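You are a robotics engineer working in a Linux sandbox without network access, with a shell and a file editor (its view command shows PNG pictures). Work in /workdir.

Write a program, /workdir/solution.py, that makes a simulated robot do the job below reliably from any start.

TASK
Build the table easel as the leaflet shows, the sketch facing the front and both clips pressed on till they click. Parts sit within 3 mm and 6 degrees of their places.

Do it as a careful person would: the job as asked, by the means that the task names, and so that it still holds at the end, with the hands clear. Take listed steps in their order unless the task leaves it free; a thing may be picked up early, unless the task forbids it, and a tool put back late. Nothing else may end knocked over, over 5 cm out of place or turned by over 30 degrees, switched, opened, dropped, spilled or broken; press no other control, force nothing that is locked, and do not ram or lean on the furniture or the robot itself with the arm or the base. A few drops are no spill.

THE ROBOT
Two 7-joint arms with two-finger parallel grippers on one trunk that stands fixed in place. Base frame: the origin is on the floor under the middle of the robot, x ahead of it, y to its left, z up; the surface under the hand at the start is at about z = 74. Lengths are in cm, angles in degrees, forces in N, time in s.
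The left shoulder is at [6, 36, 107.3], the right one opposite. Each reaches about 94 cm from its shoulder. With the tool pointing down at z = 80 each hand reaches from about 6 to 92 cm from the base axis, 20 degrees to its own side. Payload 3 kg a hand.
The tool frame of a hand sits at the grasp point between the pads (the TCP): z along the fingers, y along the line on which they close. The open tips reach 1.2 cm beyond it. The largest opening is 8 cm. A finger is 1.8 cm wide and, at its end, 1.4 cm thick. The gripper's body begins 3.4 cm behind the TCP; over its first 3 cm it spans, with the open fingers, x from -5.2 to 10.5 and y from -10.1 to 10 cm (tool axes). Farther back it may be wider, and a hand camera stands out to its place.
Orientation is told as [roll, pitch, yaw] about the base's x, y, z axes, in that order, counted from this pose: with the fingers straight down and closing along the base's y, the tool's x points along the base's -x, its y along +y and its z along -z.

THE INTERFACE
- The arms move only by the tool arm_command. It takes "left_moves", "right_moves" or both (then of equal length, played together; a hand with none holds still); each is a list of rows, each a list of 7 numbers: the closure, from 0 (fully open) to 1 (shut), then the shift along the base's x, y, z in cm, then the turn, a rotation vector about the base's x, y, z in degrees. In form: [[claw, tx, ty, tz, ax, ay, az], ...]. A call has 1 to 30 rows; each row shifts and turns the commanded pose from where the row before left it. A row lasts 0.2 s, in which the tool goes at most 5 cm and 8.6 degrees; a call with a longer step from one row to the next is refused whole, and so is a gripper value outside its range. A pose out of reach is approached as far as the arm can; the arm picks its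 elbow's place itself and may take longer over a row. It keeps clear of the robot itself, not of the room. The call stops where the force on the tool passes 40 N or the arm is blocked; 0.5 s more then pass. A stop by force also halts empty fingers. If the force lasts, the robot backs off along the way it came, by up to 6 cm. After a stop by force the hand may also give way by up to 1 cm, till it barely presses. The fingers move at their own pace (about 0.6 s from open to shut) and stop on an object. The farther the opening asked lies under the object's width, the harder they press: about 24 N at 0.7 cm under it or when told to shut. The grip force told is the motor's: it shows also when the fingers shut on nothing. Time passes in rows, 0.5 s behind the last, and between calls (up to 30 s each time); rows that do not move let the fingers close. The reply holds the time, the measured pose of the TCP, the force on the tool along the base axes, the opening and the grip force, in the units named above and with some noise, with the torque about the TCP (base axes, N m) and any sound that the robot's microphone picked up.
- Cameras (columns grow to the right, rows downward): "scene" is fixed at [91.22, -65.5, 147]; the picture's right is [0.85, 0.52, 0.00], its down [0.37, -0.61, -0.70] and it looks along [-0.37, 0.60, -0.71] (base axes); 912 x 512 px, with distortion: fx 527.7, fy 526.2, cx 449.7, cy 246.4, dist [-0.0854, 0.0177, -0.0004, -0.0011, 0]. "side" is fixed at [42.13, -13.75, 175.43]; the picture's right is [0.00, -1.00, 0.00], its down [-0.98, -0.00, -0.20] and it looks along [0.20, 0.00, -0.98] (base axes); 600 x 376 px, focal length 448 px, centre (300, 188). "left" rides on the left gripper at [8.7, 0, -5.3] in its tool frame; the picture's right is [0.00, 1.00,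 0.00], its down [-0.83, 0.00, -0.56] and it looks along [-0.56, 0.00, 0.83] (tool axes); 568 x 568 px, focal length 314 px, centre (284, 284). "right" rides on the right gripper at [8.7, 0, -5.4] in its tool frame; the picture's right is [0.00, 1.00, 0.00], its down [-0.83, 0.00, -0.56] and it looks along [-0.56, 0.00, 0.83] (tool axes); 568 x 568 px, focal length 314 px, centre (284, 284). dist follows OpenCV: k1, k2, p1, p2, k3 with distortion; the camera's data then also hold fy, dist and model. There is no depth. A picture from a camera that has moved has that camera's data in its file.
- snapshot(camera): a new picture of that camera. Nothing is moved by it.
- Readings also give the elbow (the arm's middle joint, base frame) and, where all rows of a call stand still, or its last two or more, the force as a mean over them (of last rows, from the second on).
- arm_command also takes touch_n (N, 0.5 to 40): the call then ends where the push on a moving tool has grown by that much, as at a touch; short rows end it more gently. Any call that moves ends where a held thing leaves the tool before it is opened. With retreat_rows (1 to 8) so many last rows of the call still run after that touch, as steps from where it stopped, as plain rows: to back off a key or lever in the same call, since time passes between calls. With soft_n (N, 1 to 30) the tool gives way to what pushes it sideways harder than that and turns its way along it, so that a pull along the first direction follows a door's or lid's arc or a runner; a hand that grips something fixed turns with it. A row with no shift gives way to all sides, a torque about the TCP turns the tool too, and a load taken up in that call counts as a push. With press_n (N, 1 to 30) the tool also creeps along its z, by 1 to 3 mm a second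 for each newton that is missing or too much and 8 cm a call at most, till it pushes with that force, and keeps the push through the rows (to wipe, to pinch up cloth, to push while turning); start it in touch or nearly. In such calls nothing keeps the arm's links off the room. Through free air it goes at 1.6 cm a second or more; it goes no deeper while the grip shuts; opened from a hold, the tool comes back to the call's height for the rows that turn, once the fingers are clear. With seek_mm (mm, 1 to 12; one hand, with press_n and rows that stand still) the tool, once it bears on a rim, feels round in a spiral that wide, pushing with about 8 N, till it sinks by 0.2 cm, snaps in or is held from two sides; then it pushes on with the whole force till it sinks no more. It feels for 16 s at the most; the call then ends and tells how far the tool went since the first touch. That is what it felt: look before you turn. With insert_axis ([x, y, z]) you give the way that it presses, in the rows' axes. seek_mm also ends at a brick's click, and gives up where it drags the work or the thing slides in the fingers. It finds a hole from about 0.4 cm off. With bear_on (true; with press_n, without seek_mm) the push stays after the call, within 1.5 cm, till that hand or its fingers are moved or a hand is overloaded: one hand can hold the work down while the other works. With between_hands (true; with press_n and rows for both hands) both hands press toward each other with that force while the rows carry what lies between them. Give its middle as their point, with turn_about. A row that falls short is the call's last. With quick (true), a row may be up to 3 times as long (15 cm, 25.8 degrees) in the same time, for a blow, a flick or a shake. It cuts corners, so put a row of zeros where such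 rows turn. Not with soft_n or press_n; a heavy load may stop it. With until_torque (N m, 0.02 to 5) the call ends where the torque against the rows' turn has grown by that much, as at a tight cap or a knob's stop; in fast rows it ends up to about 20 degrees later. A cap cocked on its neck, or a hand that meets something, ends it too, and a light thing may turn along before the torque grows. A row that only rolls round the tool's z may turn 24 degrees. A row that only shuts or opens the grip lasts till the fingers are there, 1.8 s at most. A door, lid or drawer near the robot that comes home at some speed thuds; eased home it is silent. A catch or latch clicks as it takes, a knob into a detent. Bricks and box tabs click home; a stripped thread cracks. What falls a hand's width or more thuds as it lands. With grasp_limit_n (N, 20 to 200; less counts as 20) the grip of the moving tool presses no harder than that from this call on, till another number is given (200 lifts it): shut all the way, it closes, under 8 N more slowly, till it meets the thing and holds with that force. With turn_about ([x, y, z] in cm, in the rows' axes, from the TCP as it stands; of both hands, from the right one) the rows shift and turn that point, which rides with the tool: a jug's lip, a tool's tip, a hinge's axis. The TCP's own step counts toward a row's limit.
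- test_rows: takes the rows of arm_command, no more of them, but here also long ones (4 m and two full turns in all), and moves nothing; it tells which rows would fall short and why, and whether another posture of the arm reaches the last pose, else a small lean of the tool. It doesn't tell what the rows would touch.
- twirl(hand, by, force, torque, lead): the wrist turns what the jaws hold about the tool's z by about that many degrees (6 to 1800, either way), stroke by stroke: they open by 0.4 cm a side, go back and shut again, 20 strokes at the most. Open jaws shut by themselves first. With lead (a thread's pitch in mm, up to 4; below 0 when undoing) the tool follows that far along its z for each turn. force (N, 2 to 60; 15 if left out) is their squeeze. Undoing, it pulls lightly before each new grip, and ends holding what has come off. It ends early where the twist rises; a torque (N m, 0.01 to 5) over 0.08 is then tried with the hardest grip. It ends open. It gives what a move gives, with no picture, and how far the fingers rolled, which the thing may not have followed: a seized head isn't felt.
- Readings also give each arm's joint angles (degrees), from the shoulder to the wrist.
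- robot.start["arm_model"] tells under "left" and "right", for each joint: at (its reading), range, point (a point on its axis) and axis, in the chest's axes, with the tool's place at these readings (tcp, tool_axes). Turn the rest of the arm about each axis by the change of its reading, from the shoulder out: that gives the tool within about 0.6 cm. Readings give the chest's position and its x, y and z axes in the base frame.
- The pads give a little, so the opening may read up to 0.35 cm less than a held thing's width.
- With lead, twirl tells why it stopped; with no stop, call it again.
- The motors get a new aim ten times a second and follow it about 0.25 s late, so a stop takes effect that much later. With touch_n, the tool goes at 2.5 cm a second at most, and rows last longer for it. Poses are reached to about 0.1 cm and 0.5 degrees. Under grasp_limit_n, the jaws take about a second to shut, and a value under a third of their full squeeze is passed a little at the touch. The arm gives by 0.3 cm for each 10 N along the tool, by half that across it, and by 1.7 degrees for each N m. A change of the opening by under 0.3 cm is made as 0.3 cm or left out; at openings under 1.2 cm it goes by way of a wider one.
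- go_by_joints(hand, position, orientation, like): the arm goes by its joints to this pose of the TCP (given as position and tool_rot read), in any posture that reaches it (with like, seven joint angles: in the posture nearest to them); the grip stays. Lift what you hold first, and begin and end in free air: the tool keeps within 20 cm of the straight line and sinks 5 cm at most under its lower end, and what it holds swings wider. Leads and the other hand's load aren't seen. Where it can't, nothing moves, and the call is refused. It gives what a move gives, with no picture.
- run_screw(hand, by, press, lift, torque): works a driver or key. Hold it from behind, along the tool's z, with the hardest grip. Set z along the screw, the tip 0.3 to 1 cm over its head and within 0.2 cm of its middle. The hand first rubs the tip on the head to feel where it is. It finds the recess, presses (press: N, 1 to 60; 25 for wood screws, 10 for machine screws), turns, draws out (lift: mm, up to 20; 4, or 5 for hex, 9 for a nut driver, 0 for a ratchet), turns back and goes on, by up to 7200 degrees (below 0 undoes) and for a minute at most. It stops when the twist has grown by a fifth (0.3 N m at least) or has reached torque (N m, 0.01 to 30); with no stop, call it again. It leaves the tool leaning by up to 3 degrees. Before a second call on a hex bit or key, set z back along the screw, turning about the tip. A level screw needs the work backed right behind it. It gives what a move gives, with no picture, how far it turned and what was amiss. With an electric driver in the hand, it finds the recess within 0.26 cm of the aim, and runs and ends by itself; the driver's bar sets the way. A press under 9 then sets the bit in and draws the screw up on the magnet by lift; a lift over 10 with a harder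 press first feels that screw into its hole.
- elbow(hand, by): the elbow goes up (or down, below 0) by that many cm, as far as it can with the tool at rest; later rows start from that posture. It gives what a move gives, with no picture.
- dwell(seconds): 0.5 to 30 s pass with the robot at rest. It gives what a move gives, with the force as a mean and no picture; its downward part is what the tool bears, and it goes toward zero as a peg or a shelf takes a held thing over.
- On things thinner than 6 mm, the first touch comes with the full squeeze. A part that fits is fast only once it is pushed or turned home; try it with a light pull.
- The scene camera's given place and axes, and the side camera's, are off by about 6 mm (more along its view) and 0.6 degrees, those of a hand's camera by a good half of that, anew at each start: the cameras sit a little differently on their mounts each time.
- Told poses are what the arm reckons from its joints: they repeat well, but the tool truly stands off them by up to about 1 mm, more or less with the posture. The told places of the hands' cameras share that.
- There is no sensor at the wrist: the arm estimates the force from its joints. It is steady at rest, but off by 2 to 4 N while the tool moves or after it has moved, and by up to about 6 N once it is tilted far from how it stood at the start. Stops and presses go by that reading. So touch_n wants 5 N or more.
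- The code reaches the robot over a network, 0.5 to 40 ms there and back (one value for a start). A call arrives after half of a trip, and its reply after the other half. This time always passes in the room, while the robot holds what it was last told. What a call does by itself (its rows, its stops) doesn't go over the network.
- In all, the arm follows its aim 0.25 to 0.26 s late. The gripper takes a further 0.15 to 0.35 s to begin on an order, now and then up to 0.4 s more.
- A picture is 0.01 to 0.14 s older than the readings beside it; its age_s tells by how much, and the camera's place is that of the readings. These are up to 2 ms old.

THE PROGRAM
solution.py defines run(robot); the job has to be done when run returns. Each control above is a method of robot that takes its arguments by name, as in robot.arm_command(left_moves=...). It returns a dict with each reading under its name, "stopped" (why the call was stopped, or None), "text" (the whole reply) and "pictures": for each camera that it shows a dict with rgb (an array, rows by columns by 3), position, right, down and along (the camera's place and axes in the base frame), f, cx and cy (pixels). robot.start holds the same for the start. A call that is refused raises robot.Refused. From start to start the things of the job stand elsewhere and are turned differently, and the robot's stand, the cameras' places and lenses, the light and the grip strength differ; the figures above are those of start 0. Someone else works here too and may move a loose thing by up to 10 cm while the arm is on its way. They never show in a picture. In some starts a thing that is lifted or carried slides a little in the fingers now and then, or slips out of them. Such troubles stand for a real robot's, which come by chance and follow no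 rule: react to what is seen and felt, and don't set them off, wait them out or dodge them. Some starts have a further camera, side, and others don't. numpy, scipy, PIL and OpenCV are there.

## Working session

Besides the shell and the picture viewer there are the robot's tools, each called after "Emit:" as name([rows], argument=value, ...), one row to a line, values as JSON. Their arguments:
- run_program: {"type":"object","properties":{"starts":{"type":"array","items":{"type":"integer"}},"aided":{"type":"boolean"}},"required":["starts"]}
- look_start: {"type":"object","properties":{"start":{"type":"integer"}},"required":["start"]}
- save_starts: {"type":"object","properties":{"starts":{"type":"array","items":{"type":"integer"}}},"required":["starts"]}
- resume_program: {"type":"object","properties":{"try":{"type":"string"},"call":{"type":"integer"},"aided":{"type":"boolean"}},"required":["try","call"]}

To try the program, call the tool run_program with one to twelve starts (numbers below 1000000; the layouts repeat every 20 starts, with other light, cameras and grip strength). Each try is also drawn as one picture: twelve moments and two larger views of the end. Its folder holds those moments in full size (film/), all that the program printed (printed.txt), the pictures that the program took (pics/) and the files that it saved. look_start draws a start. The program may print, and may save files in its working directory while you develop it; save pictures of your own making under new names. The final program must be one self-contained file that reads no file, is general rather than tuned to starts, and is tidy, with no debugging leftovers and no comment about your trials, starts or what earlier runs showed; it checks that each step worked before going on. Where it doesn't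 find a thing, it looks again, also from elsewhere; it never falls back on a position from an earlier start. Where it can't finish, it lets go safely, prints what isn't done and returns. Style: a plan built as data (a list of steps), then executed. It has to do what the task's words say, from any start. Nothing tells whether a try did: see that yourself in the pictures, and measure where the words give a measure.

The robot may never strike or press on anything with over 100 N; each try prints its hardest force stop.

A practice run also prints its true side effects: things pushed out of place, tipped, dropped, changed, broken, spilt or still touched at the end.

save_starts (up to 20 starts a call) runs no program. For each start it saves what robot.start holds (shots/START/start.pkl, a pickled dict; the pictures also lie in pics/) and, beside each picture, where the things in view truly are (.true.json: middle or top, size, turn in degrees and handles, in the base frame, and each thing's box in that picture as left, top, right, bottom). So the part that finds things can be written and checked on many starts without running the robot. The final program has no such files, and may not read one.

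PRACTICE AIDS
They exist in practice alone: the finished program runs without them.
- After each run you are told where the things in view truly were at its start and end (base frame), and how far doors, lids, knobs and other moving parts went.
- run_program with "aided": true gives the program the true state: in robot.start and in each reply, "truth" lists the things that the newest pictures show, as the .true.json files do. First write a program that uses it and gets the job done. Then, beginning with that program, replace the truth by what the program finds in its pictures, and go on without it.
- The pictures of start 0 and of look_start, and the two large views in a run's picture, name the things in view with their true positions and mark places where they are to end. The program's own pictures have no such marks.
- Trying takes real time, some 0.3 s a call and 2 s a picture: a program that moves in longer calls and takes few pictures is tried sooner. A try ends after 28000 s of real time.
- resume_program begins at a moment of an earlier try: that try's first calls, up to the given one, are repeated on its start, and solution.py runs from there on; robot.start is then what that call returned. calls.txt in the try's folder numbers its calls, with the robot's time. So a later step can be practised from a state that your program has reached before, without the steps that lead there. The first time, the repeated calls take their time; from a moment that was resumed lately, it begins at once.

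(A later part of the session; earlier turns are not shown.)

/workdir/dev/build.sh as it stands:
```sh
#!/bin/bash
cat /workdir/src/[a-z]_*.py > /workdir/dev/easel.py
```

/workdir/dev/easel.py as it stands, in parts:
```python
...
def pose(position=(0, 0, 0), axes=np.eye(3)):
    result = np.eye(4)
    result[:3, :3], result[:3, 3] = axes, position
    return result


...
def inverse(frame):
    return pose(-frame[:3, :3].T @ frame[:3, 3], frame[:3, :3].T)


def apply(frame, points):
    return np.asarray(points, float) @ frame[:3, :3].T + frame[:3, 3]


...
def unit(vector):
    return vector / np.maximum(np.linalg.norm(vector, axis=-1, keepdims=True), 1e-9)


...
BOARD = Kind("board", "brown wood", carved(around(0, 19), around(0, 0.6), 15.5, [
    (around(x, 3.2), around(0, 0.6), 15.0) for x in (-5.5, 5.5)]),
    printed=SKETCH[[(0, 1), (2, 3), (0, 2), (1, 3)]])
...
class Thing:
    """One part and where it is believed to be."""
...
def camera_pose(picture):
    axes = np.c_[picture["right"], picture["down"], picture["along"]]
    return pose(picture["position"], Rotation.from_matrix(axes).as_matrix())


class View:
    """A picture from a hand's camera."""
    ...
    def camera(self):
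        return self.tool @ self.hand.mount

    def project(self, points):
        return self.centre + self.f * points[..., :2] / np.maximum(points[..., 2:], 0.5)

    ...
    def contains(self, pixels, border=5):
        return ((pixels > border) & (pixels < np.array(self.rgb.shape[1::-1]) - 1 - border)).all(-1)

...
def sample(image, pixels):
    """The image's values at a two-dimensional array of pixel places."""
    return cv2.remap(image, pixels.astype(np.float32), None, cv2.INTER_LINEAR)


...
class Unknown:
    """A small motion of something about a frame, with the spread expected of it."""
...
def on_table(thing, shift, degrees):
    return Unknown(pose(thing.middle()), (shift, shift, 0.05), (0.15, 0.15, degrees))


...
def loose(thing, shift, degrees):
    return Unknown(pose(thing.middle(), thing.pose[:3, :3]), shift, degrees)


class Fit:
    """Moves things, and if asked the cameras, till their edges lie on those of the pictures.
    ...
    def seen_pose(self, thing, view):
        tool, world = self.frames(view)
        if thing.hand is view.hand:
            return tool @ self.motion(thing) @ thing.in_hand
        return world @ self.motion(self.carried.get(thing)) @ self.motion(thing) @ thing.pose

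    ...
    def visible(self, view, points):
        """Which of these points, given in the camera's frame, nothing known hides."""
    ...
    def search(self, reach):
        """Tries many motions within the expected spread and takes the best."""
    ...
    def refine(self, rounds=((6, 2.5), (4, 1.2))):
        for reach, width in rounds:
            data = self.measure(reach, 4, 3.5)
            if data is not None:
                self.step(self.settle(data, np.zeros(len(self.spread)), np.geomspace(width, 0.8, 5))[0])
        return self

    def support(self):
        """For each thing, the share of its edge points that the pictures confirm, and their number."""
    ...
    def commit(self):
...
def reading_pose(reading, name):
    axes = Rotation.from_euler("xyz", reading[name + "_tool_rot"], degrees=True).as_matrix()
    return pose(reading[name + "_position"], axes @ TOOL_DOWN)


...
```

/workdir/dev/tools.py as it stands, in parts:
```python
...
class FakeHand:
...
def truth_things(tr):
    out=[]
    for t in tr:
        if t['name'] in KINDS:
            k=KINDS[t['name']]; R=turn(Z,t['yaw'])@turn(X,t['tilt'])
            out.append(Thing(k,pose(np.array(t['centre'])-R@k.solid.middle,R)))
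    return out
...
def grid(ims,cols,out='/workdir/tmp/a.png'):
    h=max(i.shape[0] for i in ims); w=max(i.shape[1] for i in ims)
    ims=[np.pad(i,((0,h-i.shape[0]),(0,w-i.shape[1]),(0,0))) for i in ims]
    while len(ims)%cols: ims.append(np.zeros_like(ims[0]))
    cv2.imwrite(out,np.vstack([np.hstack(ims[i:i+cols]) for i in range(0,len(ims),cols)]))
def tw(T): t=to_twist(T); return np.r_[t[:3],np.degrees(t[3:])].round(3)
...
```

View /workdir/tmp/a.png

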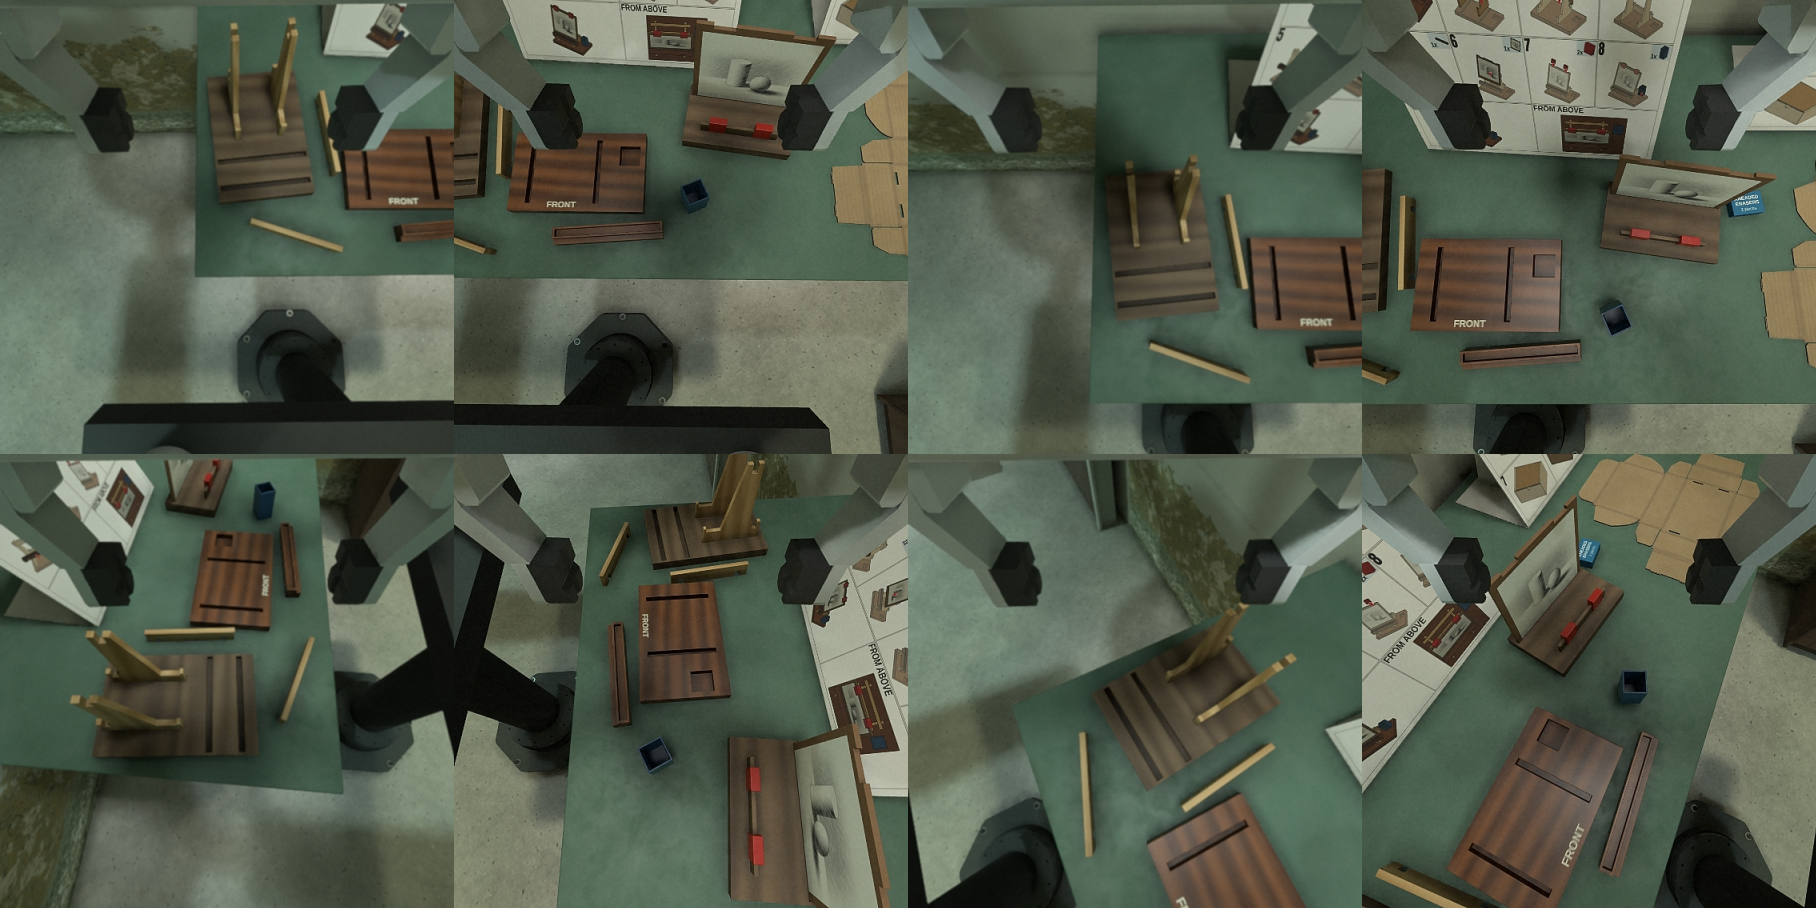

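```bash
cd /workdir && cat >> dev/tools.py <<'E'
def load_spy(path):
    d=pickle.load(open(path+'/spy.pkl','rb')); H={n:FakeHand(n) for n in('left','right')}
    for n in H:
        H[n].told_mount=inverse(reading_pose(d['start'],n))@camera_pose(d['start_pics'][n]); H[n].mount=H[n].told_mount.copy()
    V=[]
    for p in d['pics']:
        p=dict(p); p['rgb']=cv2.imdecode(p['rgb'],1); v=View(p,H[p['arm']],p['gap']); v.tag=p['tag']; v.truth=p['truth']; V.append(v)
    return d,H,V
def all_truth(s):
    import json,glob
    out={}
    for f in sorted(glob.glob(f'/workdir/shots/{s}/pics/*.true.json')):
        j=json.load(open(f)); j=j['things'] if isinstance(j,dict) and 'things' in j else j
        for t in j: out[(t['name'],tuple(t['centre']))]=t
    return list(out.values())
E
python - <<'E'
import sys; sys.path.insert(0,'dev')
from tools import *
import json,glob,time
j=json.load(open(sorted(glob.glob('shots/0/pics/*.true.json'))[0])); print(type(j), j.keys() if isinstance(j,dict) else j[0])
import matplotlib; print(matplotlib.__version__)
E
```

```text
<class 'dict'> dict_keys(['time_s', 'things'])Traceback (most recent call last):
  File "<stdin>", line 5, in <module>
ModuleNotFoundError: No module named 'matplotlib'
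```

Emit:
run_program(starts=[2,6,9,10,11,12], aided=true)

```text
start 2: the program ran to its end; ended at 25 s after 20 calls; force stops 0; side effects: none; picture: runs/008_start2/film.png
truly, at the start (base frame, cm): easel base middle [67.9, 4.7, 75.0], turned -92.0 degrees; easel side middle [60.1, 34.2, 82.1], turned -94.0 degrees; easel side middle [59.6, 26.2, 82.1], turned -94.0 degrees; cross rail middle [43.4, 9.0, 75.4], turned -47.0 degrees; cross rail middle [54.1, 2.9, 75.4], turned -94.0 degrees; pencil ledge middle [45.7, -24.9, 75.1], turned -33.0 degrees; drawing board middle [67.4, -23.0, 82.2], turned -89.0 degrees; stump cup middle [86.6, -20.9, 77.0], turned -7.0 degrees; board clip middle [60.2, -19.1, 77.9], turned -89.0 degrees; board clip middle [60.3, -27.1, 77.9], turned -89.0 degrees; slotted rack middle [54.9, 30.5, 74.9], turned -94.0 degrees; board holder middle [63.4, -23.0, 76.0], turned -89.0 degrees; easel leaflet middle [90.6, 13.5, 87.3], turned -94.0 degrees; eraser pack middle [67.0, -42.0, 74.9], turned -83.0 degrees; brown mailer left inner wall middle [49.6, -46.6, 74.1], turned to 0.0 degrees (shut 90.0, open 0.0); brown mailer left wall top middle [49.6, -49.5, 74.1], turned to 0.0 degrees (shut 90.0, open 0.0)
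truly, at the end (base frame, cm): easel base middle [67.9, 4.7, 75.0], turned -92.0 degrees; easel side middle [60.1, 34.2, 82.1], turned -94.0 degrees; easel side middle [59.6, 26.2, 82.1], turned -94.0 degrees; cross rail middle [43.4, 9.0, 75.4], turned -47.0 degrees; cross rail middle [54.1, 2.9, 75.4], turned -94.0 degrees; pencil ledge middle [45.7, -24.9, 75.1], turned -33.0 degrees; drawing board middle [67.4, -23.0, 82.2], turned -89.0 degrees; stump cup middle [86.6, -20.9, 77.0], turned -7.0 degrees; board clip middle [60.2, -19.1, 77.9], turned -89.0 degrees; board clip middle [60.3, -27.1, 77.9], turned -89.0 degrees; board holder middle [63.4, -23.0, 76.0], turned -89.0 degrees; slotted rack middle [54.9, 30.5, 74.9], turned -94.0 degrees; eraser pack middle [67.0, -42.0, 74.9], turned -83.0 degrees; easel leaflet middle [90.6, 13.5, 87.3], turned -94.0 degrees; brown mailer left inner wall middle [49.6, -46.6, 74.1], turned to 0.0 degrees (shut 90.0, open 0.0); brown mailer left wall top middle [49.6, -49.5, 74.1], turned to 0.0 degrees (shut 90.0, open 0.0)
truly, parts that move: brown mailer left inner wall turns from 90 (shut) to 0 (open) degrees: 0 at the start, 0 to 0 on the way, 0 at the end; brown mailer left wall top turns from 90 (shut) to 0 (open) degrees: 0 at the start, 0 to 0 on the way, 0 at the end
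left [0.03 0.4 ] None [  7.8 -10.4   3.6 122.5   5.3  91.5   9.9] [ 11. -10.   0. 123.   5.  91.  11.] [ True]
right [0.06 0.27] None [ 12.2 -10.3  -0.4 122.6   4.7  91.5  11.1] [ 11. -11.   0. 123.   5.  91.  11.] [ True]
left [0.04 0.35] None [  7.5  27.7   3.3  72.3   2.9 104.   11. ] [ 10.  27.   0.  73.   4. 104.  10.] [ True]
right [0.1  0.27] None [ 10.6  27.3  -0.9  72.8   4.4 103.8   9.9] [ 10.  27.   0.  73.   4. 104.  10.] [ True]
left [0.06 0.16] None [  6.4  -3.    9.7 120.4 -11.6  67.2 -64. ] [ 18.  -3.  -2. 120. -12.  68. -64.] [ True]
right [0.07 0.64] None [ 10.3  -3.    5.8 120.4 -11.9  67.  -64.4] [ 18.  -3.  -2. 120. -12.  68. -64.] [ True]
left [0.04 0.16] None [  5.8  -0.8   6.7 118.8  16.2  66.1  70.4] [ 10.  -1.   2. 119.  16.  66.  70.] [ True]
right [0.06 0.3 ] None [  9.2  -1.1   3.3 119.1  16.2  65.8  70.4] [ 10.  -1.   2. 119.  16.  66.  71.] [ True]

start 6: the program ran to its end; ended at 24 s after 20 calls; force stops 0; side effects: none; picture: runs/008_start6/film.png
truly, at the start (base frame, cm): easel base middle [54.5, 10.6, 75.0], turned -83.0 degrees; easel side middle [59.1, 37.6, 82.1], turned -90.0 degrees; easel side middle [59.1, 29.6, 82.1], turned -90.0 degrees; cross rail middle [49.1, 33.7, 76.2], turned -90.0 degrees; cross rail middle [37.1, 32.5, 75.4], turned -87.0 degrees; pencil ledge middle [40.2, 1.3, 75.1], turned -100.0 degrees; drawing board middle [71.3, -15.9, 82.2], turned -102.0 degrees; stump cup middle [67.7, 15.0, 77.0], turned 48.0 degrees; board clip middle [65.0, -10.6, 77.9], turned -102.0 degrees; board clip middle [63.4, -18.4, 77.9], turned -102.0 degrees; slotted rack middle [54.1, 33.6, 74.9], turned -90.0 degrees; board holder middle [67.4, -15.1, 76.0], turned -102.0 degrees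; eraser pack middle [67.0, -37.0, 74.9], turned -83.0 degrees
truly, at the end (base frame, cm): easel base middle [54.5, 10.6, 75.0], turned -83.0 degrees; easel side middle [59.1, 37.6, 82.1], turned -90.0 degrees; easel side middle [59.1, 29.6, 82.1], turned -90.0 degrees; cross rail middle [49.1, 33.7, 76.2], turned -90.0 degrees; cross rail middle [37.1, 32.5, 75.4], turned -87.0 degrees; pencil ledge middle [40.2, 1.3, 75.1], turned -100.0 degrees; drawing board middle [71.3, -15.9, 82.2], turned -102.0 degrees; stump cup middle [67.7, 15.0, 77.0], turned 48.0 degrees; board clip middle [65.0, -10.6, 77.9], turned -102.0 degrees; board clip middle [63.4, -18.4, 77.9], turned -102.0 degrees; board holder middle [67.4, -15.1, 76.0], turned -102.0 degrees; slotted rack middle [54.1, 33.6, 74.9], turned -90.0 degrees; eraser pack middle [67.0, -37.0, 74.9], turned -83.0 degrees; easel leaflet middle [86.4, 20.4, 87.3], turned -82.0 degrees; brown mailer left inner wall middle [49.6, -41.6, 74.1], turned to 0.0 degrees (shut 90.0, open 0.0); brown mailer left wall top middle [49.6, -44.5, 74.1], turned to 0.0 degrees (shut 90.0, open 0.0)
truly, parts that move: brown mailer left inner wall turns from 90 (shut) to 0 (open) degrees: 0 at the start, 0 to 0 on the way, 0 at the end; brown mailer left wall top turns from 90 (shut) to 0 (open) degrees: 0 at the start, 0 to 0 on the way, 0 at the end; brown mailer left outer wall turns from 90 (shut) to 0 (open) degrees: -0 at the start, -0 to -0 on the way, -0 at the end; brown mailer left front ear turns from 90 (shut) to 0 (open) degrees: -0 at the start, -0 to -0 on the way, -0 at the end; brown mailer left back ear turns from 90 (shut) to 0 (open) degrees: 0 at the start, 0 to 0 on the way, 0 at the end
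left [0.05 0.22] None [  5.9 -10.3   5.4 122.4   5.6  91.7  10. ] [ 11. -10.   0. 123.   5.  91.  11.] [ True]
right [0.03 0.32] None [ 11.4 -10.2   0.3 122.4   4.9  91.6  10.8] [ 11. -10.   0. 123.   5.  91.  11.] [ True]
left [0.07 0.1 ] None [  6.2  27.6   5.   72.4   2.3 103.7  11.1] [ 10.  27.   0.  73.   4. 104.  10.] [ True]
right [0.05 0.23] None [ 1.000e+01  2.750e+01 -1.000e-01  7.260e+01  4.300e+00  1.038e+02
  1.000e+01] [ 10.  27.   0.  73.   4. 104.  10.] [ True]
left [0.09 0.24] None [  4.7  -3.   11.4 120.4 -11.6  67.1 -64.2] [ 18.  -3.  -2. 120. -12.  68. -64.] [ True]
right [0.05 0.5 ] None [  9.6  -3.1   6.5 120.5 -11.4  67.2 -64.4] [ 18.  -3.  -2. 120. -12.  68. -64.] [ True]
left [0.11 0.41] None [  4.3  -0.9   8.2 119.1  16.2  65.7  70.6] [ 10.  -1.   2. 119.  16.  66.  70.] [ True]
right [0.13 0.19] None [  8.7  -0.8   4.  118.8  16.   66.1  70.8] [ 10.  -1.   2. 119.  16.  66.  71.] [ True]

start 9: the program ran to its end; ended at 24 s after 20 calls; force stops 0; side effects: none; picture: runs/008_start9/film.png
truly, at the start (base frame, cm): easel base middle [53.2, -5.1, 75.0], turned -39.0 degrees; easel side middle [58.1, 22.9, 82.1], turned -93.0 degrees; easel side middle [57.7, 15.0, 82.1], turned -93.0 degrees; cross rail middle [71.5, 10.4, 75.4], turned -105.0 degrees; cross rail middle [42.9, 19.6, 76.2], turned -93.0 degrees; pencil ledge middle [34.1, 3.0, 75.1], turned -79.0 degrees; drawing board middle [63.6, -35.1, 82.2], turned -124.0 degrees; stump cup middle [34.4, -11.6, 77.0], turned -107.0 degrees; board clip middle [59.8, -27.8, 77.9], turned -124.0 degrees; board clip middle [55.4, -34.4, 77.9], turned -124.0 degrees; board holder middle [60.2, -32.9, 76.0], turned -124.0 degrees; slotted rack middle [52.9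, 19.2, 74.9], turned -93.0 degrees; eraser pack middle [62.0, -52.0, 74.9], turned -83.0 degrees; easel leaflet middle [86.5, 2.0, 87.3], turned -93.0 degrees; brown mailer left inner wall middle [44.6, -56.6, 74.1], turned to 0.0 degrees (shut 90.0, open 0.0); brown mailer left back ear middle [53.0, -62.9, 74.1], turned to 0.0 degrees (shut 90.0, open 0.0)
truly, at the end (base frame, cm): easel base middle [53.2, -5.1, 75.0], turned -39.0 degrees; easel side middle [58.1, 22.9, 82.1], turned -93.0 degrees; easel side middle [57.7, 15.0, 82.1], turned -93.0 degrees; cross rail middle [71.5, 10.4, 75.4], turned -105.0 degrees; cross rail middle [42.9, 19.6, 76.2], turned -93.0 degrees; pencil ledge middle [34.1, 3.0, 75.1], turned -79.0 degrees; drawing board middle [63.6, -35.1, 82.2], turned -124.0 degrees; stump cup middle [34.4, -11.6, 77.0], turned -107.0 degrees; board clip middle [59.8, -27.8, 77.9], turned -124.0 degrees; board clip middle [55.4, -34.4, 77.9], turned -124.0 degrees; slotted rack middle [52.9, 19.2, 74.9], turned -93.0 degrees; board holder middle [60.2, -32.9, 76.0], turned -124.0 degrees; easel leaflet middle [86.5, 2.0, 87.3], turned -93.0 degrees
truly, parts that move: brown mailer left inner wall turns from 90 (shut) to 0 (open) degrees: 0 at the start, 0 to 0 on the way, 0 at the end; brown mailer left back ear turns from 90 (shut) to 0 (open) degrees: 0 at the start, 0 to 0 on the way, 0 at the end; brown mailer left wall top turns from 90 (shut) to 0 (open) degrees: 0 at the start, 0 to 0 on the way, 0 at the end
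left [0.03 0.48] None [ 15.7 -10.7  -3.8 122.9   4.2  91.   11.7] [ 11. -10.   0. 123.   5.  91.  11.] [ True]
right [0.05 0.17] None [  7.1 -10.4   4.3 122.7   5.4  91.3  10.2] [ 11. -10.   0. 123.   5.  91.  11.] [ True]
left [0.08 0.36] None [ 13.1  27.3  -4.3  72.9   5.5 103.5   8.7] [ 10.  27.   0.  73.   4. 104.  10.] [ True]
right [0.14 0.28] None [  7.1  27.7   4.   72.4   2.4 103.7  10.9] [ 10.  27.   0.  73.   4. 104.  10.] [ True]
left [0.12 0.42] None [ 13.6  -2.6   2.8 119.9 -12.3  67.7 -63.7] [ 18.  -3.  -2. 120. -12.  68. -64.] [ True]
right [0.12 0.4 ] None [  5.7  -3.1  10.4 120.3 -11.8  67.2 -63.8] [ 18.  -3.  -2. 120. -12.  68. -64.] [ True]
left [0.11 0.39] None [ 12.2  -1.    0.3 119.   16.   66.2  70.8] [ 10.  -1.   2. 119.  16.  66.  70.] [ True]
right [0.06 0.32] None [  5.2  -0.9   7.3 118.9  16.2  65.9  70.4] [ 10.  -1.   2. 119.  16.  66.  70.] [ True]

start 10: the program ran to its end; ended at 26 s after 20 calls; force stops 0; side effects: none; picture: runs/008_start10/film.png
truly, at the start (base frame, cm): easel base middle [49.1, 10.0, 75.0], turned 114.0 degrees; easel side middle [54.2, 38.7, 82.1], turned -90.0 degrees; easel side middle [54.3, 30.7, 82.1], turned -90.0 degrees; cross rail middle [29.2, 22.0, 75.4], turned 71.0 degrees; cross rail middle [39.3, 34.5, 76.2], turned -90.0 degrees; pencil ledge middle [32.5, 2.5, 75.1], turned -92.0 degrees; drawing board middle [47.7, -19.5, 82.2], turned -91.0 degrees; stump cup middle [33.4, -11.1, 77.0], turned 67.0 degrees; board clip middle [40.6, -15.3, 77.9], turned -91.0 degrees; board clip middle [40.4, -23.3, 77.9], turned -91.0 degrees; slotted rack middle [49.3, 34.6, 74.9], turned -90.0 degrees; board holder middle [43.7, -19.4, 76.0], turned -91.0 degrees; easel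 leaflet middle [75.4, -1.9, 87.3], turned -83.0 degrees
truly, at the end (base frame, cm): easel base middle [49.1, 10.0, 75.0], turned 114.0 degrees; easel side middle [54.2, 38.7, 82.1], turned -90.0 degrees; easel side middle [54.3, 30.7, 82.1], turned -90.0 degrees; cross rail middle [29.2, 22.0, 75.4], turned 71.0 degrees; cross rail middle [39.3, 34.5, 76.2], turned -90.0 degrees; pencil ledge middle [32.5, 2.5, 75.1], turned -92.0 degrees; drawing board middle [47.7, -19.5, 82.2], turned -91.0 degrees; stump cup middle [33.4, -11.1, 77.0], turned 67.0 degrees; board clip middle [40.6, -15.3, 77.9], turned -91.0 degrees; board clip middle [40.4, -23.3, 77.9], turned -91.0 degrees; board holder middle [43.7, -19.4, 76.0], turned -91.0 degrees; easel leaflet middle [75.4, -1.9, 87.3], turned -83.0 degrees; slotted rack middle [49.3, 34.6, 74.9], turned -90.0 degrees; eraser pack middle [57.0, -37.0, 74.9], turned -83.0 degrees; brown mailer left inner wall middle [39.6, -41.6, 74.1], turned to 0.0 degrees (shut 90.0, open 0.0); brown mailer left back ear middle [48.0, -47.9, 74.1], turned to 0.0 degrees (shut 90.0, open 0.0)
truly, parts that move: brown mailer left inner wall turns from 90 (shut) to 0 (open) degrees: 0 at the start, 0 to 0 on the way, 0 at the end; brown mailer left wall top turns from 90 (shut) to 0 (open) degrees: 0 at the start, 0 to 0 on the way, 0 at the end; brown mailer left back ear turns from 90 (shut) to 0 (open) degrees: 0 at the start, 0 to 0 on the way, 0 at the end; brown mailer left lid wing turns from 90 (shut) to 0 (open) degrees: 0 at the start, 0 to 0 on the way, 0 at the end
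left [0.05 0.32] None [  7.7 -10.3   3.7 122.6   5.4  91.4  10.5] [ 11. -10.   0. 123.   5.  91.  11.] [ True]
right [0.04 0.14] None [ 23.7 -10.6 -11.3 122.7   3.2  91.1  12.4] [ 11. -10.   0. 123.   5.  91.  11.] [ True]
left [0.11 0.34] None [  7.4  27.    3.3  73.1   2.7 103.2  10.6] [ 10.  28.   0.  72.   4. 104.  10.] [ True]
right [0.09 0.41] None [ 18.5  28.1 -11.9  72.2   8.6 104.4   7.2] [ 10.  27.   0.  73.   4. 104.  10.] [ True]
left [0.2  0.28] None [  6.4  -2.3   9.9 119.7 -11.7  67.7 -63.8] [ 18.  -3.  -2. 120. -12.  68. -64.] [ True]
right [0.08 0.14] None [ 20.8  -2.8  -4.4 120.1 -12.3  67.6 -63.6] [ 18.  -3.  -2. 120. -12.  68. -64.] [ True]
left [0.11 0.37] None [  5.8  -0.9   6.7 118.7  15.9  66.4  70.9] [ 10.  -1.   2. 119.  16.  66.  70.] [ True]
right [0.13 0.45] None [ 18.5  -0.6  -6.  118.3  15.7  66.6  70.9] [ 10.  -1.   2. 119.  16.  66.  70.] [ True]

start 11: the program ran to its end; ended at 24 s after 20 calls; force stops 0; side effects: none; picture: runs/008_start11/film.png
truly, at the start (base frame, cm): easel base middle [55.3, -4.0, 75.0], turned -99.0 degrees; easel side middle [72.5, 33.5, 82.1], turned -90.0 degrees; easel side middle [72.5, 25.5, 82.1], turned -90.0 degrees; cross rail middle [49.8, 22.1, 75.4], turned 94.0 degrees; cross rail middle [57.5, 29.5, 76.2], turned -90.0 degrees; pencil ledge middle [81.2, 7.0, 75.1], turned -53.0 degrees; drawing board middle [78.5, -13.7, 82.2], turned -78.0 degrees; stump cup middle [56.5, -27.8, 77.0], turned -168.0 degrees; board clip middle [70.6, -11.3, 77.9], turned -78.0 degrees; board clip middle [72.3, -19.2, 77.9], turned -78.0 degrees; slotted rack middle [67.5, 29.5, 74.9], turned -90.0 degrees; board holder middle [74.6, -14.6, 76.0], turned -78.0 degrees;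 brown mailer left inner wall middle [59.6, -46.6, 74.1], turned to 0.0 degrees (shut 90.0, open 0.0); eraser pack middle [77.0, -42.0, 74.9], turned -83.0 degrees; brown mailer left wall top middle [59.6, -49.5, 74.1], turned to 0.0 degrees (shut 90.0, open 0.0); brown mailer left outer wall middle [59.6, -52.5, 74.1], turned to -0.0 degrees (shut 90.0, open 0.0)
truly, at the end (base frame, cm): easel base middle [55.3, -4.0, 75.0], turned -99.0 degrees; easel side middle [72.5, 33.5, 82.1], turned -90.0 degrees; easel side middle [72.5, 25.5, 82.1], turned -90.0 degrees; cross rail middle [49.8, 22.1, 75.4], turned 94.0 degrees; cross rail middle [57.5, 29.5, 76.2], turned -90.0 degrees; pencil ledge middle [81.2, 7.0, 75.1], turned -53.0 degrees; drawing board middle [78.5, -13.7, 82.2], turned -78.0 degrees; stump cup middle [56.5, -27.8, 77.0], turned -168.0 degrees; board clip middle [70.6, -11.3, 77.9], turned -78.0 degrees; board clip middle [72.3, -19.2, 77.9], turned -78.0 degrees; slotted rack middle [67.5, 29.5, 74.9], turned -90.0 degrees; board holder middle [74.6, -14.6, 76.0], turned -78.0 degrees; brown mailer left inner wall middle [59.6, -46.6, 74.1], turned to 0.0 degrees (shut 90.0, open 0.0); eraser pack middle [77.0, -42.0, 74.9], turned -83.0 degrees; brown mailer left wall top middle [59.6, -49.5, 74.1], turned to 0.0 degrees (shut 90.0, open 0.0)
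truly, parts that move: brown mailer left inner wall turns from 90 (shut) to 0 (open) degrees: 0 at the start, 0 to 0 on the way, 0 at the end; brown mailer left wall top turns from 90 (shut) to 0 (open) degrees: 0 at the start, 0 to 0 on the way, 0 at the end; brown mailer left outer wall turns from 90 (shut) to 0 (open) degrees: -0 at the start, -0 to -0 on the way, -0 at the end
left [0.06 0.22] None [  7.1 -10.4   4.4 122.6   5.3  91.4  10.5] [ 11. -10.   0. 123.   5.  91.  11.] [ True]
right [0.07 0.22] None [  8.3 -10.2   3.3 122.6   5.1  91.3  10.6] [ 11. -10.   0. 123.   5.  91.  11.] [ True]
left [0.15 0.48] None [  7.   27.4   3.9  72.5   2.8 103.8  10.5] [ 10.  27.   0.  73.   4. 104.  10.] [ True]
right [0.13 0.5 ] None [  7.7  28.    2.8  72.    3.2 104.2  10.6] [ 10.  28.   0.  73.   4. 104.  10.] [ True]
left [0.05 0.  ] None [  5.7  -2.8  10.4 120.  -11.5  67.6 -64.1] [ 18.  -3.  -2. 120. -12.  68. -64.] [ True]
right [0.04 0.45] None [  6.7  -2.9   9.4 120.3 -11.4  67.1 -64.4] [ 18.  -3.  -2. 120. -12.  68. -64.] [ True]
left [0.13 0.32] None [  5.2  -1.1   7.4 119.   15.9  66.1  70.6] [ 10.  -1.   2. 119.  16.  66.  71.] [ True]
right [0.12 0.22] None [  6.   -1.2   6.5 119.2  16.1  65.9  70.3] [ 10.  -1.   2. 119.  16.  66.  70.] [ True]

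start 12: the program ran to its end; ended at 24 s after 20 calls; force stops 0; side effects: none; picture: runs/008_start12/film.png
truly, at the start (base frame, cm): easel base middle [54.6, 3.5, 75.0], turned -92.0 degrees; easel side middle [66.7, 35.0, 82.1], turned -87.0 degrees; easel side middle [67.0, 27.0, 82.1], turned -87.0 degrees; cross rail middle [56.9, 30.6, 76.2], turned -87.0 degrees; cross rail middle [40.8, 10.6, 75.4], turned -111.0 degrees; pencil ledge middle [47.0, -16.2, 75.1], turned -27.0 degrees; drawing board middle [71.2, -25.5, 82.2], turned -110.0 degrees; stump cup middle [72.4, 5.6, 77.0], turned -140.0 degrees; board clip middle [65.8, -19.3, 77.9], turned -110.0 degrees; board clip middle [63.1, -26.8, 77.9], turned -110.0 degrees; slotted rack middle [61.9, 30.8, 74.9], turned -87.0 degrees; board holder middle [67.5, -24.1, 76.0], turned -110.0 degrees; eraser pack middle [67.0, -42.0, 74.9], turned -83.0 degrees; easel leaflet middle [88.8, -2.9, 87.3], turned -89.0 degrees; brown mailer left inner wall middle [49.6, -46.6, 74.1], turned to 0.0 degrees (shut 90.0, open 0.0); brown mailer left wall top middle [49.6, -49.5, 74.1], turned to 0.0 degrees (shut 90.0, open 0.0)
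truly, at the end (base frame, cm): easel base middle [54.6, 3.5, 75.0], turned -92.0 degrees; easel side middle [66.7, 35.0, 82.1], turned -87.0 degrees; easel side middle [67.0, 27.0, 82.1], turned -87.0 degrees; cross rail middle [56.9, 30.6, 76.2], turned -87.0 degrees; cross rail middle [40.8, 10.6, 75.4], turned -111.0 degrees; pencil ledge middle [47.0, -16.2, 75.1], turned -27.0 degrees; drawing board middle [71.2, -25.5, 82.2], turned -110.0 degrees; stump cup middle [72.4, 5.6, 77.0], turned -140.0 degrees; board clip middle [65.8, -19.3, 77.9], turned -110.0 degrees; board clip middle [63.1, -26.8, 77.9], turned -110.0 degrees; board holder middle [67.5, -24.1, 76.0], turned -110.0 degrees; slotted rack middle [61.9, 30.8, 74.9], turned -87.0 degrees; eraser pack middle [67.0, -42.0, 74.9], turned -83.0 degrees; brown mailer left inner wall middle [49.6, -46.6, 74.1], turned to 0.0 degrees (shut 90.0, open 0.0); easel leaflet middle [88.8, -2.9, 87.3], turned -89.0 degrees; brown mailer left wall top middle [49.6, -49.5, 74.1], turned to 0.0 degrees (shut 90.0, open 0.0)
truly, parts that move: brown mailer left inner wall turns from 90 (shut) to 0 (open) degrees: 0 at the start, 0 to 0 on the way, 0 at the end; brown mailer left wall top turns from 90 (shut) to 0 (open) degrees: 0 at the start, 0 to 0 on the way, 0 at the end; brown mailer left back ear turns from 90 (shut) to 0 (open) degrees: 0 at the start, 0 to 0 on the way, 0 at the end
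left [0.05 0.34] None [  8.7 -10.4   2.9 122.5   4.9  91.5  10.3] [ 11. -10.   0. 123.   5.  91.  11.] [ True]
right [0.06 0.11] None [  8.4 -10.4   3.2 122.7   5.2  91.2  10.3] [ 11. -10.   0. 123.   5.  91.  11.] [ True]
left [0.09 0.47] None [  8.   27.3   2.4  72.9   3.7 103.3  10.4] [ 10.  27.   0.  73.   4. 104.  10.] [ True]
right [0.12 0.1 ] None [  7.9  27.7   2.8  72.5   3.1 103.6  10.7] [ 10.  27.   0.  73.   4. 104.  10.] [ True]
left [0.08 0.14] None [  7.3  -2.9   8.9 120.  -11.8  67.6 -63.9] [ 18.  -3.  -2. 120. -12.  68. -64.] [ True]
right [0.05 0.36] None [  7.   -2.8   9.4 120.1 -12.   67.5 -63.6] [ 18.  -3.  -2. 120. -12.  68. -64.] [ True]
left [0.08 0.22] None [  6.6  -1.    6.  118.8  16.1  66.3  70.7] [ 10.  -1.   2. 119.  16.  66.  70.] [ True]
right [0.15 0.14] None [  6.2  -0.7   6.2 118.6  16.   66.3  70.3] [ 10.  -1.   2. 119.  16.  66.  70.] [ True]
```

```bash
cd /workdir && cat > dev/ba.py <<'E'
from tools import *
import glob,time
def survey_sets():
    out={}
    for p in sorted(glob.glob('/workdir/runs/00[78]_start*')):
        try: out[int(p.split('start')[1])]=load_spy(p)
        except FileNotFoundError: pass
    return out
def ba(V,H,T,log=False):
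    for h in H.values():
        f=Fit([v for v in V if v.hand is h],{h:Unknown(pose(h.mount[:3,3]),.4,.4)},T,carried={t:None for t in T}).search(14).refine().commit()
    U={t:on_table(t,.1,.6) if t.kind is not BOARD else loose(t,.1,(3,.2,.6)) for t in T}
    U.update({h:Unknown(pose(h.mount[:3,3]),.3,.3) for h in H.values()})
    U.update({v:Unknown(np.eye(4),.04,.05) for v in V})
    f=Fit(V,U,T).refine(((6,2.5),(4,1.5),(4,1.2))); s=f.support(); f.commit()
    return s
if __name__=='__main__':
    out={}
    for s,(d,H,V) in survey_sets().items():
        t0=time.time(); T=truth_things(all_truth(s)); sup=ba(V,H,T)
        print(s,len(T),round(time.time()-t0,1),[tw(inverse(h.told_mount)@h.mount).round(2) for h in H.values()],np.round([x[0] for x in sup.values()],2))
        out[s]=dict(things=[(t.kind.name,t.pose) for t in T],mounts={n:h.mount for n,h in H.items()},tools=[v.tool for v in V])
    pickle.dump(out,open('/workdir/tmp/ba.pkl','wb'))
E
python dev/ba.py
```

```text
0 12 1.9 [array([0.12, 0.06, 0.22, 0.24, 0.22, 0.55]), array([-0.08,  0.04,  0.21, -0.06,  0.09, -0.33])] [0.98 0.88 0.97 0.98 0.97 0.98 0.99 0.88 0.95 0.96 0.91 0.99]
1 12 1.8 [array([-0.56, -0.45, -0.63,  0.12, -0.03, -0.15]), array([-0.27, -0.17,  0.79,  0.31, -0.07, -0.31])] [0.99 0.94 0.95 0.98 0.99 0.97 0.99 0.86 0.99 0.98 0.94 0.83]
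3 12 1.7 [array([-0.08,  0.39,  0.98, -0.19, -0.09,  0.42]), array([-0.12,  0.25,  0.02,  0.37,  0.16, -0.06])] [0.99 0.97 0.97 1.   0.87 0.99 0.99 0.97 0.99 0.99 0.99 0.96]
4 12 1.8 [array([-0.04, -0.08,  0.52,  0.05, -0.03, -0.2 ]), array([-0.02, -0.26, -0.02,  0.03, -0.14,  0.03])] [0.99 0.94 0.94 0.99 0.98 0.99 1.   0.95 0.96 0.93 0.95 0.97]
5 12 1.6 [array([-0.08, -0.5 , -0.1 , -0.18,  0.1 ,  0.26]), array([ 0.19, -0.15,  0.43, -0.27,  0.03,  0.17])] [0.98 0.87 0.93 0.92 0.98 0.92 0.83 0.84 0.99 0.98 0.94 0.81]
7 12 1.6 [array([-0.32,  0.25,  0.16, -0.27, -0.05,  0.14]), array([ 0.02, -0.06, -0.75,  0.1 , -0.3 ,  0.1 ])] [1.   0.97 0.93 0.98 1.   0.98 0.95 0.96 0.99 0.98 0.93 0.97]
8 12 1.8 [array([-0.06, -0.15,  0.16,  0.  , -0.06,  0.02]), array([-0.08, -0.25,  0.52, -0.1 ,  0.1 ,  0.23])] [0.95 0.93 0.95 0.98 0.98 0.99 0.96 0.92 1.   1.   0.97 0.8 ]
10 12 1.7 [array([-0.02,  0.18, -0.32, -0.24, -0.12,  0.27]), array([ 0.06,  0.38, -0.49, -0.11, -0.1 , -0.14])] [0.99 0.9  0.92 0.99 0.96 0.93 0.92 0.97 0.98 0.96 0.89 0.94]
11 12 1.6 [array([ 0.05,  0.35, -0.71, -0.22, -0.04,  0.1 ]), array([-0.3 ,  0.2 , -0.25, -0.3 , -0.07, -0.05])] [0.97 0.92 0.96 0.97 0.99 0.96 0.96 0.94 0.97 1.   0.76 0.98]
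12 12 1.7 [array([-0.06,  0.08,  0.52, -0.02, -0.25,  0.24]), array([ 0.22,  0.03,  0.48, -0.02,  0.09,  0.16])] [0.99 0.91 0.92 0.99 0.97 0.97 0.97 0.85 0.99 0.96 0.82 0.97]
2 12 1.8 [array([-0.12,  0.16, -0.35, -0.44,  0.07,  0.06]), array([-0.36, -0.05,  0.36,  0.1 , -0.11, -0.08])] [0.99 0.9  0.95 0.98 0.97 0.99 0.99 0.92 0.97 0.98 0.9  0.98]
6 12 1.8 [array([-0.01,  0.04,  0.9 , -0.15,  0.37, -0.02]), array([ 0.34, -0.18,  0.32, -0.12,  0.09, -0.28])] [0.98 0.97 0.95 0.99 0.97 0.99 0.96 0.91 0.97 1.   0.96 0.96]
9 12 1.7 [array([-0.16, -0.01,  0.15,  0.04, -0.01, -0.34]), array([-0.42,  0.52, -0.56, -0.13,  0.17, -0.16])] [0.99 0.87 0.95 0.99 0.97 0.96 0.99 0.95 0.99 0.99 0.97 0.89]
```

```bash
cd /workdir && cat >> dev/ba.py <<'E'
def solved():
    B=pickle.load(open('/workdir/tmp/ba.pkl','rb')); K={k.name:k for k in KINDS.values()}
    for s,(d,H,V) in survey_sets().items():
        for n in H: H[n].mount=B[s]['mounts'][n]
        for v,t in zip(V,B[s]['tools']): v.tool=t
        yield s,d,H,V,[Thing(K[n],p) for n,p in B[s]['things']]
E
cat > tmp/col.py <<'E'
import sys; sys.path.insert(0,'/workdir/dev')
from ba import *
D={}
for s,d,H,V,T in solved():
    tabs=[]
    for v in V:
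        rgb=cv2.GaussianBlur(v.rgb,(0,0),.8); f=Fit([v],{t:loose(t,1,1) for t in T},T)
        g=np.array([(x,y,74) for x in range(35,80) for y in range(-30,30)],float); c=apply(inverse(v.camera()),g); px=v.project(c); k=v.contains(px)&(c[:,2]>2); k[k]=f.visible(v,c[k])
        col=sample(rgb,px[k][None])[0]; tab=np.median(col,0); tabs.append(tab)
        D.setdefault('table',[]).append(np.log(col+8)-np.log(tab+8))
        for t in T:
            P=t.kind.skin; N=t.kind.skin_normals
            if t.kind is BOARD: m=~((N[:,1]<-.5)&(abs(P[:,0])<8.8)&(P[:,2]>.8)&(P[:,2]<14.7)); P=P[m]; N=N[m]
            F=f.seen_pose(t,v); c=apply(F,P); n=N@F[:3,:3].T; px=v.project(c); k=v.contains(px)&(c[:,2]>2)&((unit(c)*n).sum(1)<-.35)
            if k.any(): k[k]=f.visible(v,c[k])
            if k.sum()<3: continue
            col=sample(rgb,px[k][None])[0]; top=N[k][:,2]>.5
            for nm,mm in (('top',top),('side',~top)): D.setdefault(t.kind.name+' '+nm,[]).append((np.log(col+8)-np.log(tab+8))[mm])
    print(s,np.round(tabs[0::2]).tolist(),np.round(tabs[1]).tolist())
ims=[]
for k,v in D.items():
    v=np.vstack(v); a=v[:,0]-v[:,1]; b=v[:,2]-v[:,1]; l=v.mean(1)
    print(f'{k:12s}',len(v),'r-g',np.percentile(a,[3,20,50,80,97]).round(2),'b-g',np.percentile(b,[3,20,50,80,97]).round(2),'l',np.percentile(l,[3,20,50,80,97]).round(2))
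    im=[]
    for y,rng in((b,(-.9,.9)),(l,(-1.7,1.1))):
        h=np.histogram2d(y,a,bins=(75,100),range=(rng,(-.5,1.7)))[0]; h=(255*(h/h.max())**.4).astype(np.uint8); h=cv2.applyColorMap(cv2.resize(h[::-1],None,fx=2.2,fy=2,interpolation=0),cv2.COLORMAP_INFERNO)
        for x in (0,.5,1): cv2.line(h,(int((x+.5)*100),0),(int((x+.5)*100),150),(90,90,90))
        yy=int(150*rng[1]/(rng[1]-rng[0])); cv2.line(h,(0,yy),(220,yy),(90,90,90)); im.append(h)
    im=np.vstack(im); cv2.putText(im,k,(5,15),0,.5,(255,255,255)); cv2.rectangle(im,(0,0),(219,299),(255,255,255)); ims.append(im)
grid(ims,7)
pickle.dump({k:np.vstack(v) for k,v in D.items()},open('/workdir/tmp/col.pkl','wb'))
E
python tmp/col.py
```

```text
0 [[76.0, 99.0, 82.0], [74.0, 97.0, 81.0], [70.0, 92.0, 76.0], [78.0, 101.0, 85.0]] [67.0, 86.0, 69.0]
1 [[61.0, 75.0, 60.0], [67.0, 80.0, 65.0], [59.0, 72.0, 57.0], [70.0, 84.0, 68.0]] [48.0, 64.0, 52.0]
3 [[102.0, 130.0, 101.0], [102.0, 126.0, 99.0], [91.0, 115.0, 88.0], [105.0, 131.0, 104.0]] [90.0, 118.0, 91.0]
4 [[80.0, 93.0, 66.0], [90.0, 103.0, 75.0], [75.0, 89.0, 63.0], [84.0, 98.0, 71.0]] [78.0, 94.0, 69.0]
5 [[86.0, 104.0, 83.0], [87.0, 101.0, 80.0], [76.0, 88.0, 69.0], [84.0, 97.0, 78.0]] [75.0, 92.0, 74.0]
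7 [[83.0, 101.0, 83.0], [79.0, 92.0, 76.0], [73.0, 89.0, 72.0], [85.0, 98.0, 81.0]] [76.0, 95.0, 80.0]
8 [[87.0, 107.0, 87.0], [83.0, 99.0, 81.0], [82.0, 101.0, 81.0], [78.0, 95.0, 77.0]] [113.0, 137.0, 103.0]
10 [[100.0, 122.0, 100.0], [113.0, 137.0, 113.0], [99.0, 122.0, 100.0], [114.0, 132.0, 110.0]] [96.0, 120.0, 101.0]
11 [[76.0, 97.0, 76.0], [81.0, 100.0, 80.0], [71.0, 88.0, 70.0], [76.0, 92.0, 75.0]] [79.0, 98.0, 76.0]
12 [[68.0, 83.0, 65.0], [70.0, 85.0, 68.0], [64.0, 79.0, 62.0], [63.0, 77.0, 61.0]] [63.0, 75.0, 59.0]
2 [[75.0, 98.0, 83.0], [63.0, 83.0, 69.0], [65.0, 86.0, 72.0], [64.0, 84.0, 71.0]] [59.0, 75.0, 59.0]
6 [[83.0, 109.0, 95.0], [75.0, 98.0, 85.0], [76.0, 102.0, 87.0], [81.0, 107.0, 93.0]] [72.0, 96.0, 83.0]
9 [[60.0, 74.0, 60.0], [66.0, 81.0, 66.0], [58.0, 74.0, 60.0], [61.0, 76.0, 62.0]] [70.0, 88.0, 72.0]
table        130682 r-g [-0.06 -0.03 -0.    0.09  0.23] b-g [-0.07 -0.02  0.    0.03  0.09] l [-0.68 -0.17  0.    0.13  0.59]
base top     122505 r-g [0.3  0.41 0.49 0.55 0.59] b-g [-0.23 -0.15 -0.08  0.01  0.09] l [-0.48 -0.25 -0.1   0.06  0.34]
base side    11641 r-g [0.08 0.27 0.54 0.69 0.8 ] b-g [-0.4  -0.26 -0.17 -0.08  0.01] l [-1.79 -1.43 -1.12 -0.77 -0.44]
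side top     3576 r-g [0.28 0.32 0.35 0.38 0.41] b-g [-0.36 -0.26 -0.2  -0.16 -0.12] l [-0.8  -0.32  0.    0.25  0.48]
side side    14250 r-g [0.31 0.35 0.38 0.42 0.45] b-g [-0.43 -0.37 -0.33 -0.28 -0.21] l [-0.97 -0.66 -0.43 -0.21  0.05]
rail top     8053 r-g [0.27 0.32 0.34 0.36 0.39] b-g [-0.23 -0.2  -0.18 -0.15 -0.12] l [-0.15  0.08  0.31  0.45  0.57]
rail side    9275 r-g [0.14 0.26 0.34 0.37 0.41] b-g [-0.45 -0.36 -0.3  -0.19 -0.11] l [-1.21 -0.89 -0.58 -0.06  0.43]
ledge top    14070 r-g [0.32 0.38 0.45 0.51 0.57] b-g [-0.21 -0.13 -0.06  0.02  0.08] l [-0.51 -0.32 -0.14  0.04  0.22]
ledge side   7514 r-g [0.04 0.23 0.45 0.59 0.69] b-g [-0.36 -0.28 -0.21 -0.11 -0.02] l [-1.47 -1.25 -1.01 -0.79 -0.54]
rack top     93168 r-g [0.25 0.3  0.34 0.36 0.39] b-g [-0.24 -0.12 -0.07 -0.04  0.  ] l [-1.23 -0.72 -0.43 -0.2  -0.01]
rack side    4530 r-g [0.11 0.22 0.33 0.37 0.41] b-g [-0.28 -0.22 -0.17 -0.11 -0.04] l [-1.89 -1.35 -1.13 -0.94 -0.71]
board top    3433 r-g [0.33 0.36 0.39 0.42 0.45] b-g [-0.18 -0.14 -0.12 -0.1  -0.07] l [-0.51 -0.18 -0.03  0.1   0.27]
board side   4458 r-g [0.21 0.34 0.39 0.42 0.45] b-g [-0.32 -0.27 -0.24 -0.2  -0.12] l [-1.01 -0.77 -0.62 -0.43 -0.24]
cup top      2063 r-g [-0.14 -0.08 -0.03  0.05  0.15] b-g [0.17 0.23 0.27 0.34 0.4 ] l [-1.07 -0.41 -0.17 -0.05  0.11]
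cup side     6420 r-g [-0.45 -0.34 -0.28 -0.18 -0.05] b-g [0.07 0.21 0.34 0.45 0.52] l [-1.97 -1.37 -0.94 -0.65 -0.39]
clip top     2965 r-g [0.53 0.8  1.   1.16 1.32] b-g [-0.09 -0.04  0.02  0.1   0.14] l [-0.64 -0.3  -0.16  0.1   0.48]
clip side    2022 r-g [0.53 0.84 1.14 1.27 1.38] b-g [-0.3  -0.23 -0.18 -0.11 -0.04] l [-1.32 -1.15 -0.97 -0.76 -0.54]
holder top   48648 r-g [0.28 0.32 0.35 0.38 0.42] b-g [-0.12 -0.07 -0.05 -0.02  0.01] l [-0.93 -0.38 -0.21 -0.08  0.06]
holder side  6472 r-g [0.07 0.19 0.3  0.37 0.46] b-g [-0.26 -0.21 -0.17 -0.12 -0.05] l [-1.34 -1.1  -0.92 -0.75 -0.53]
```

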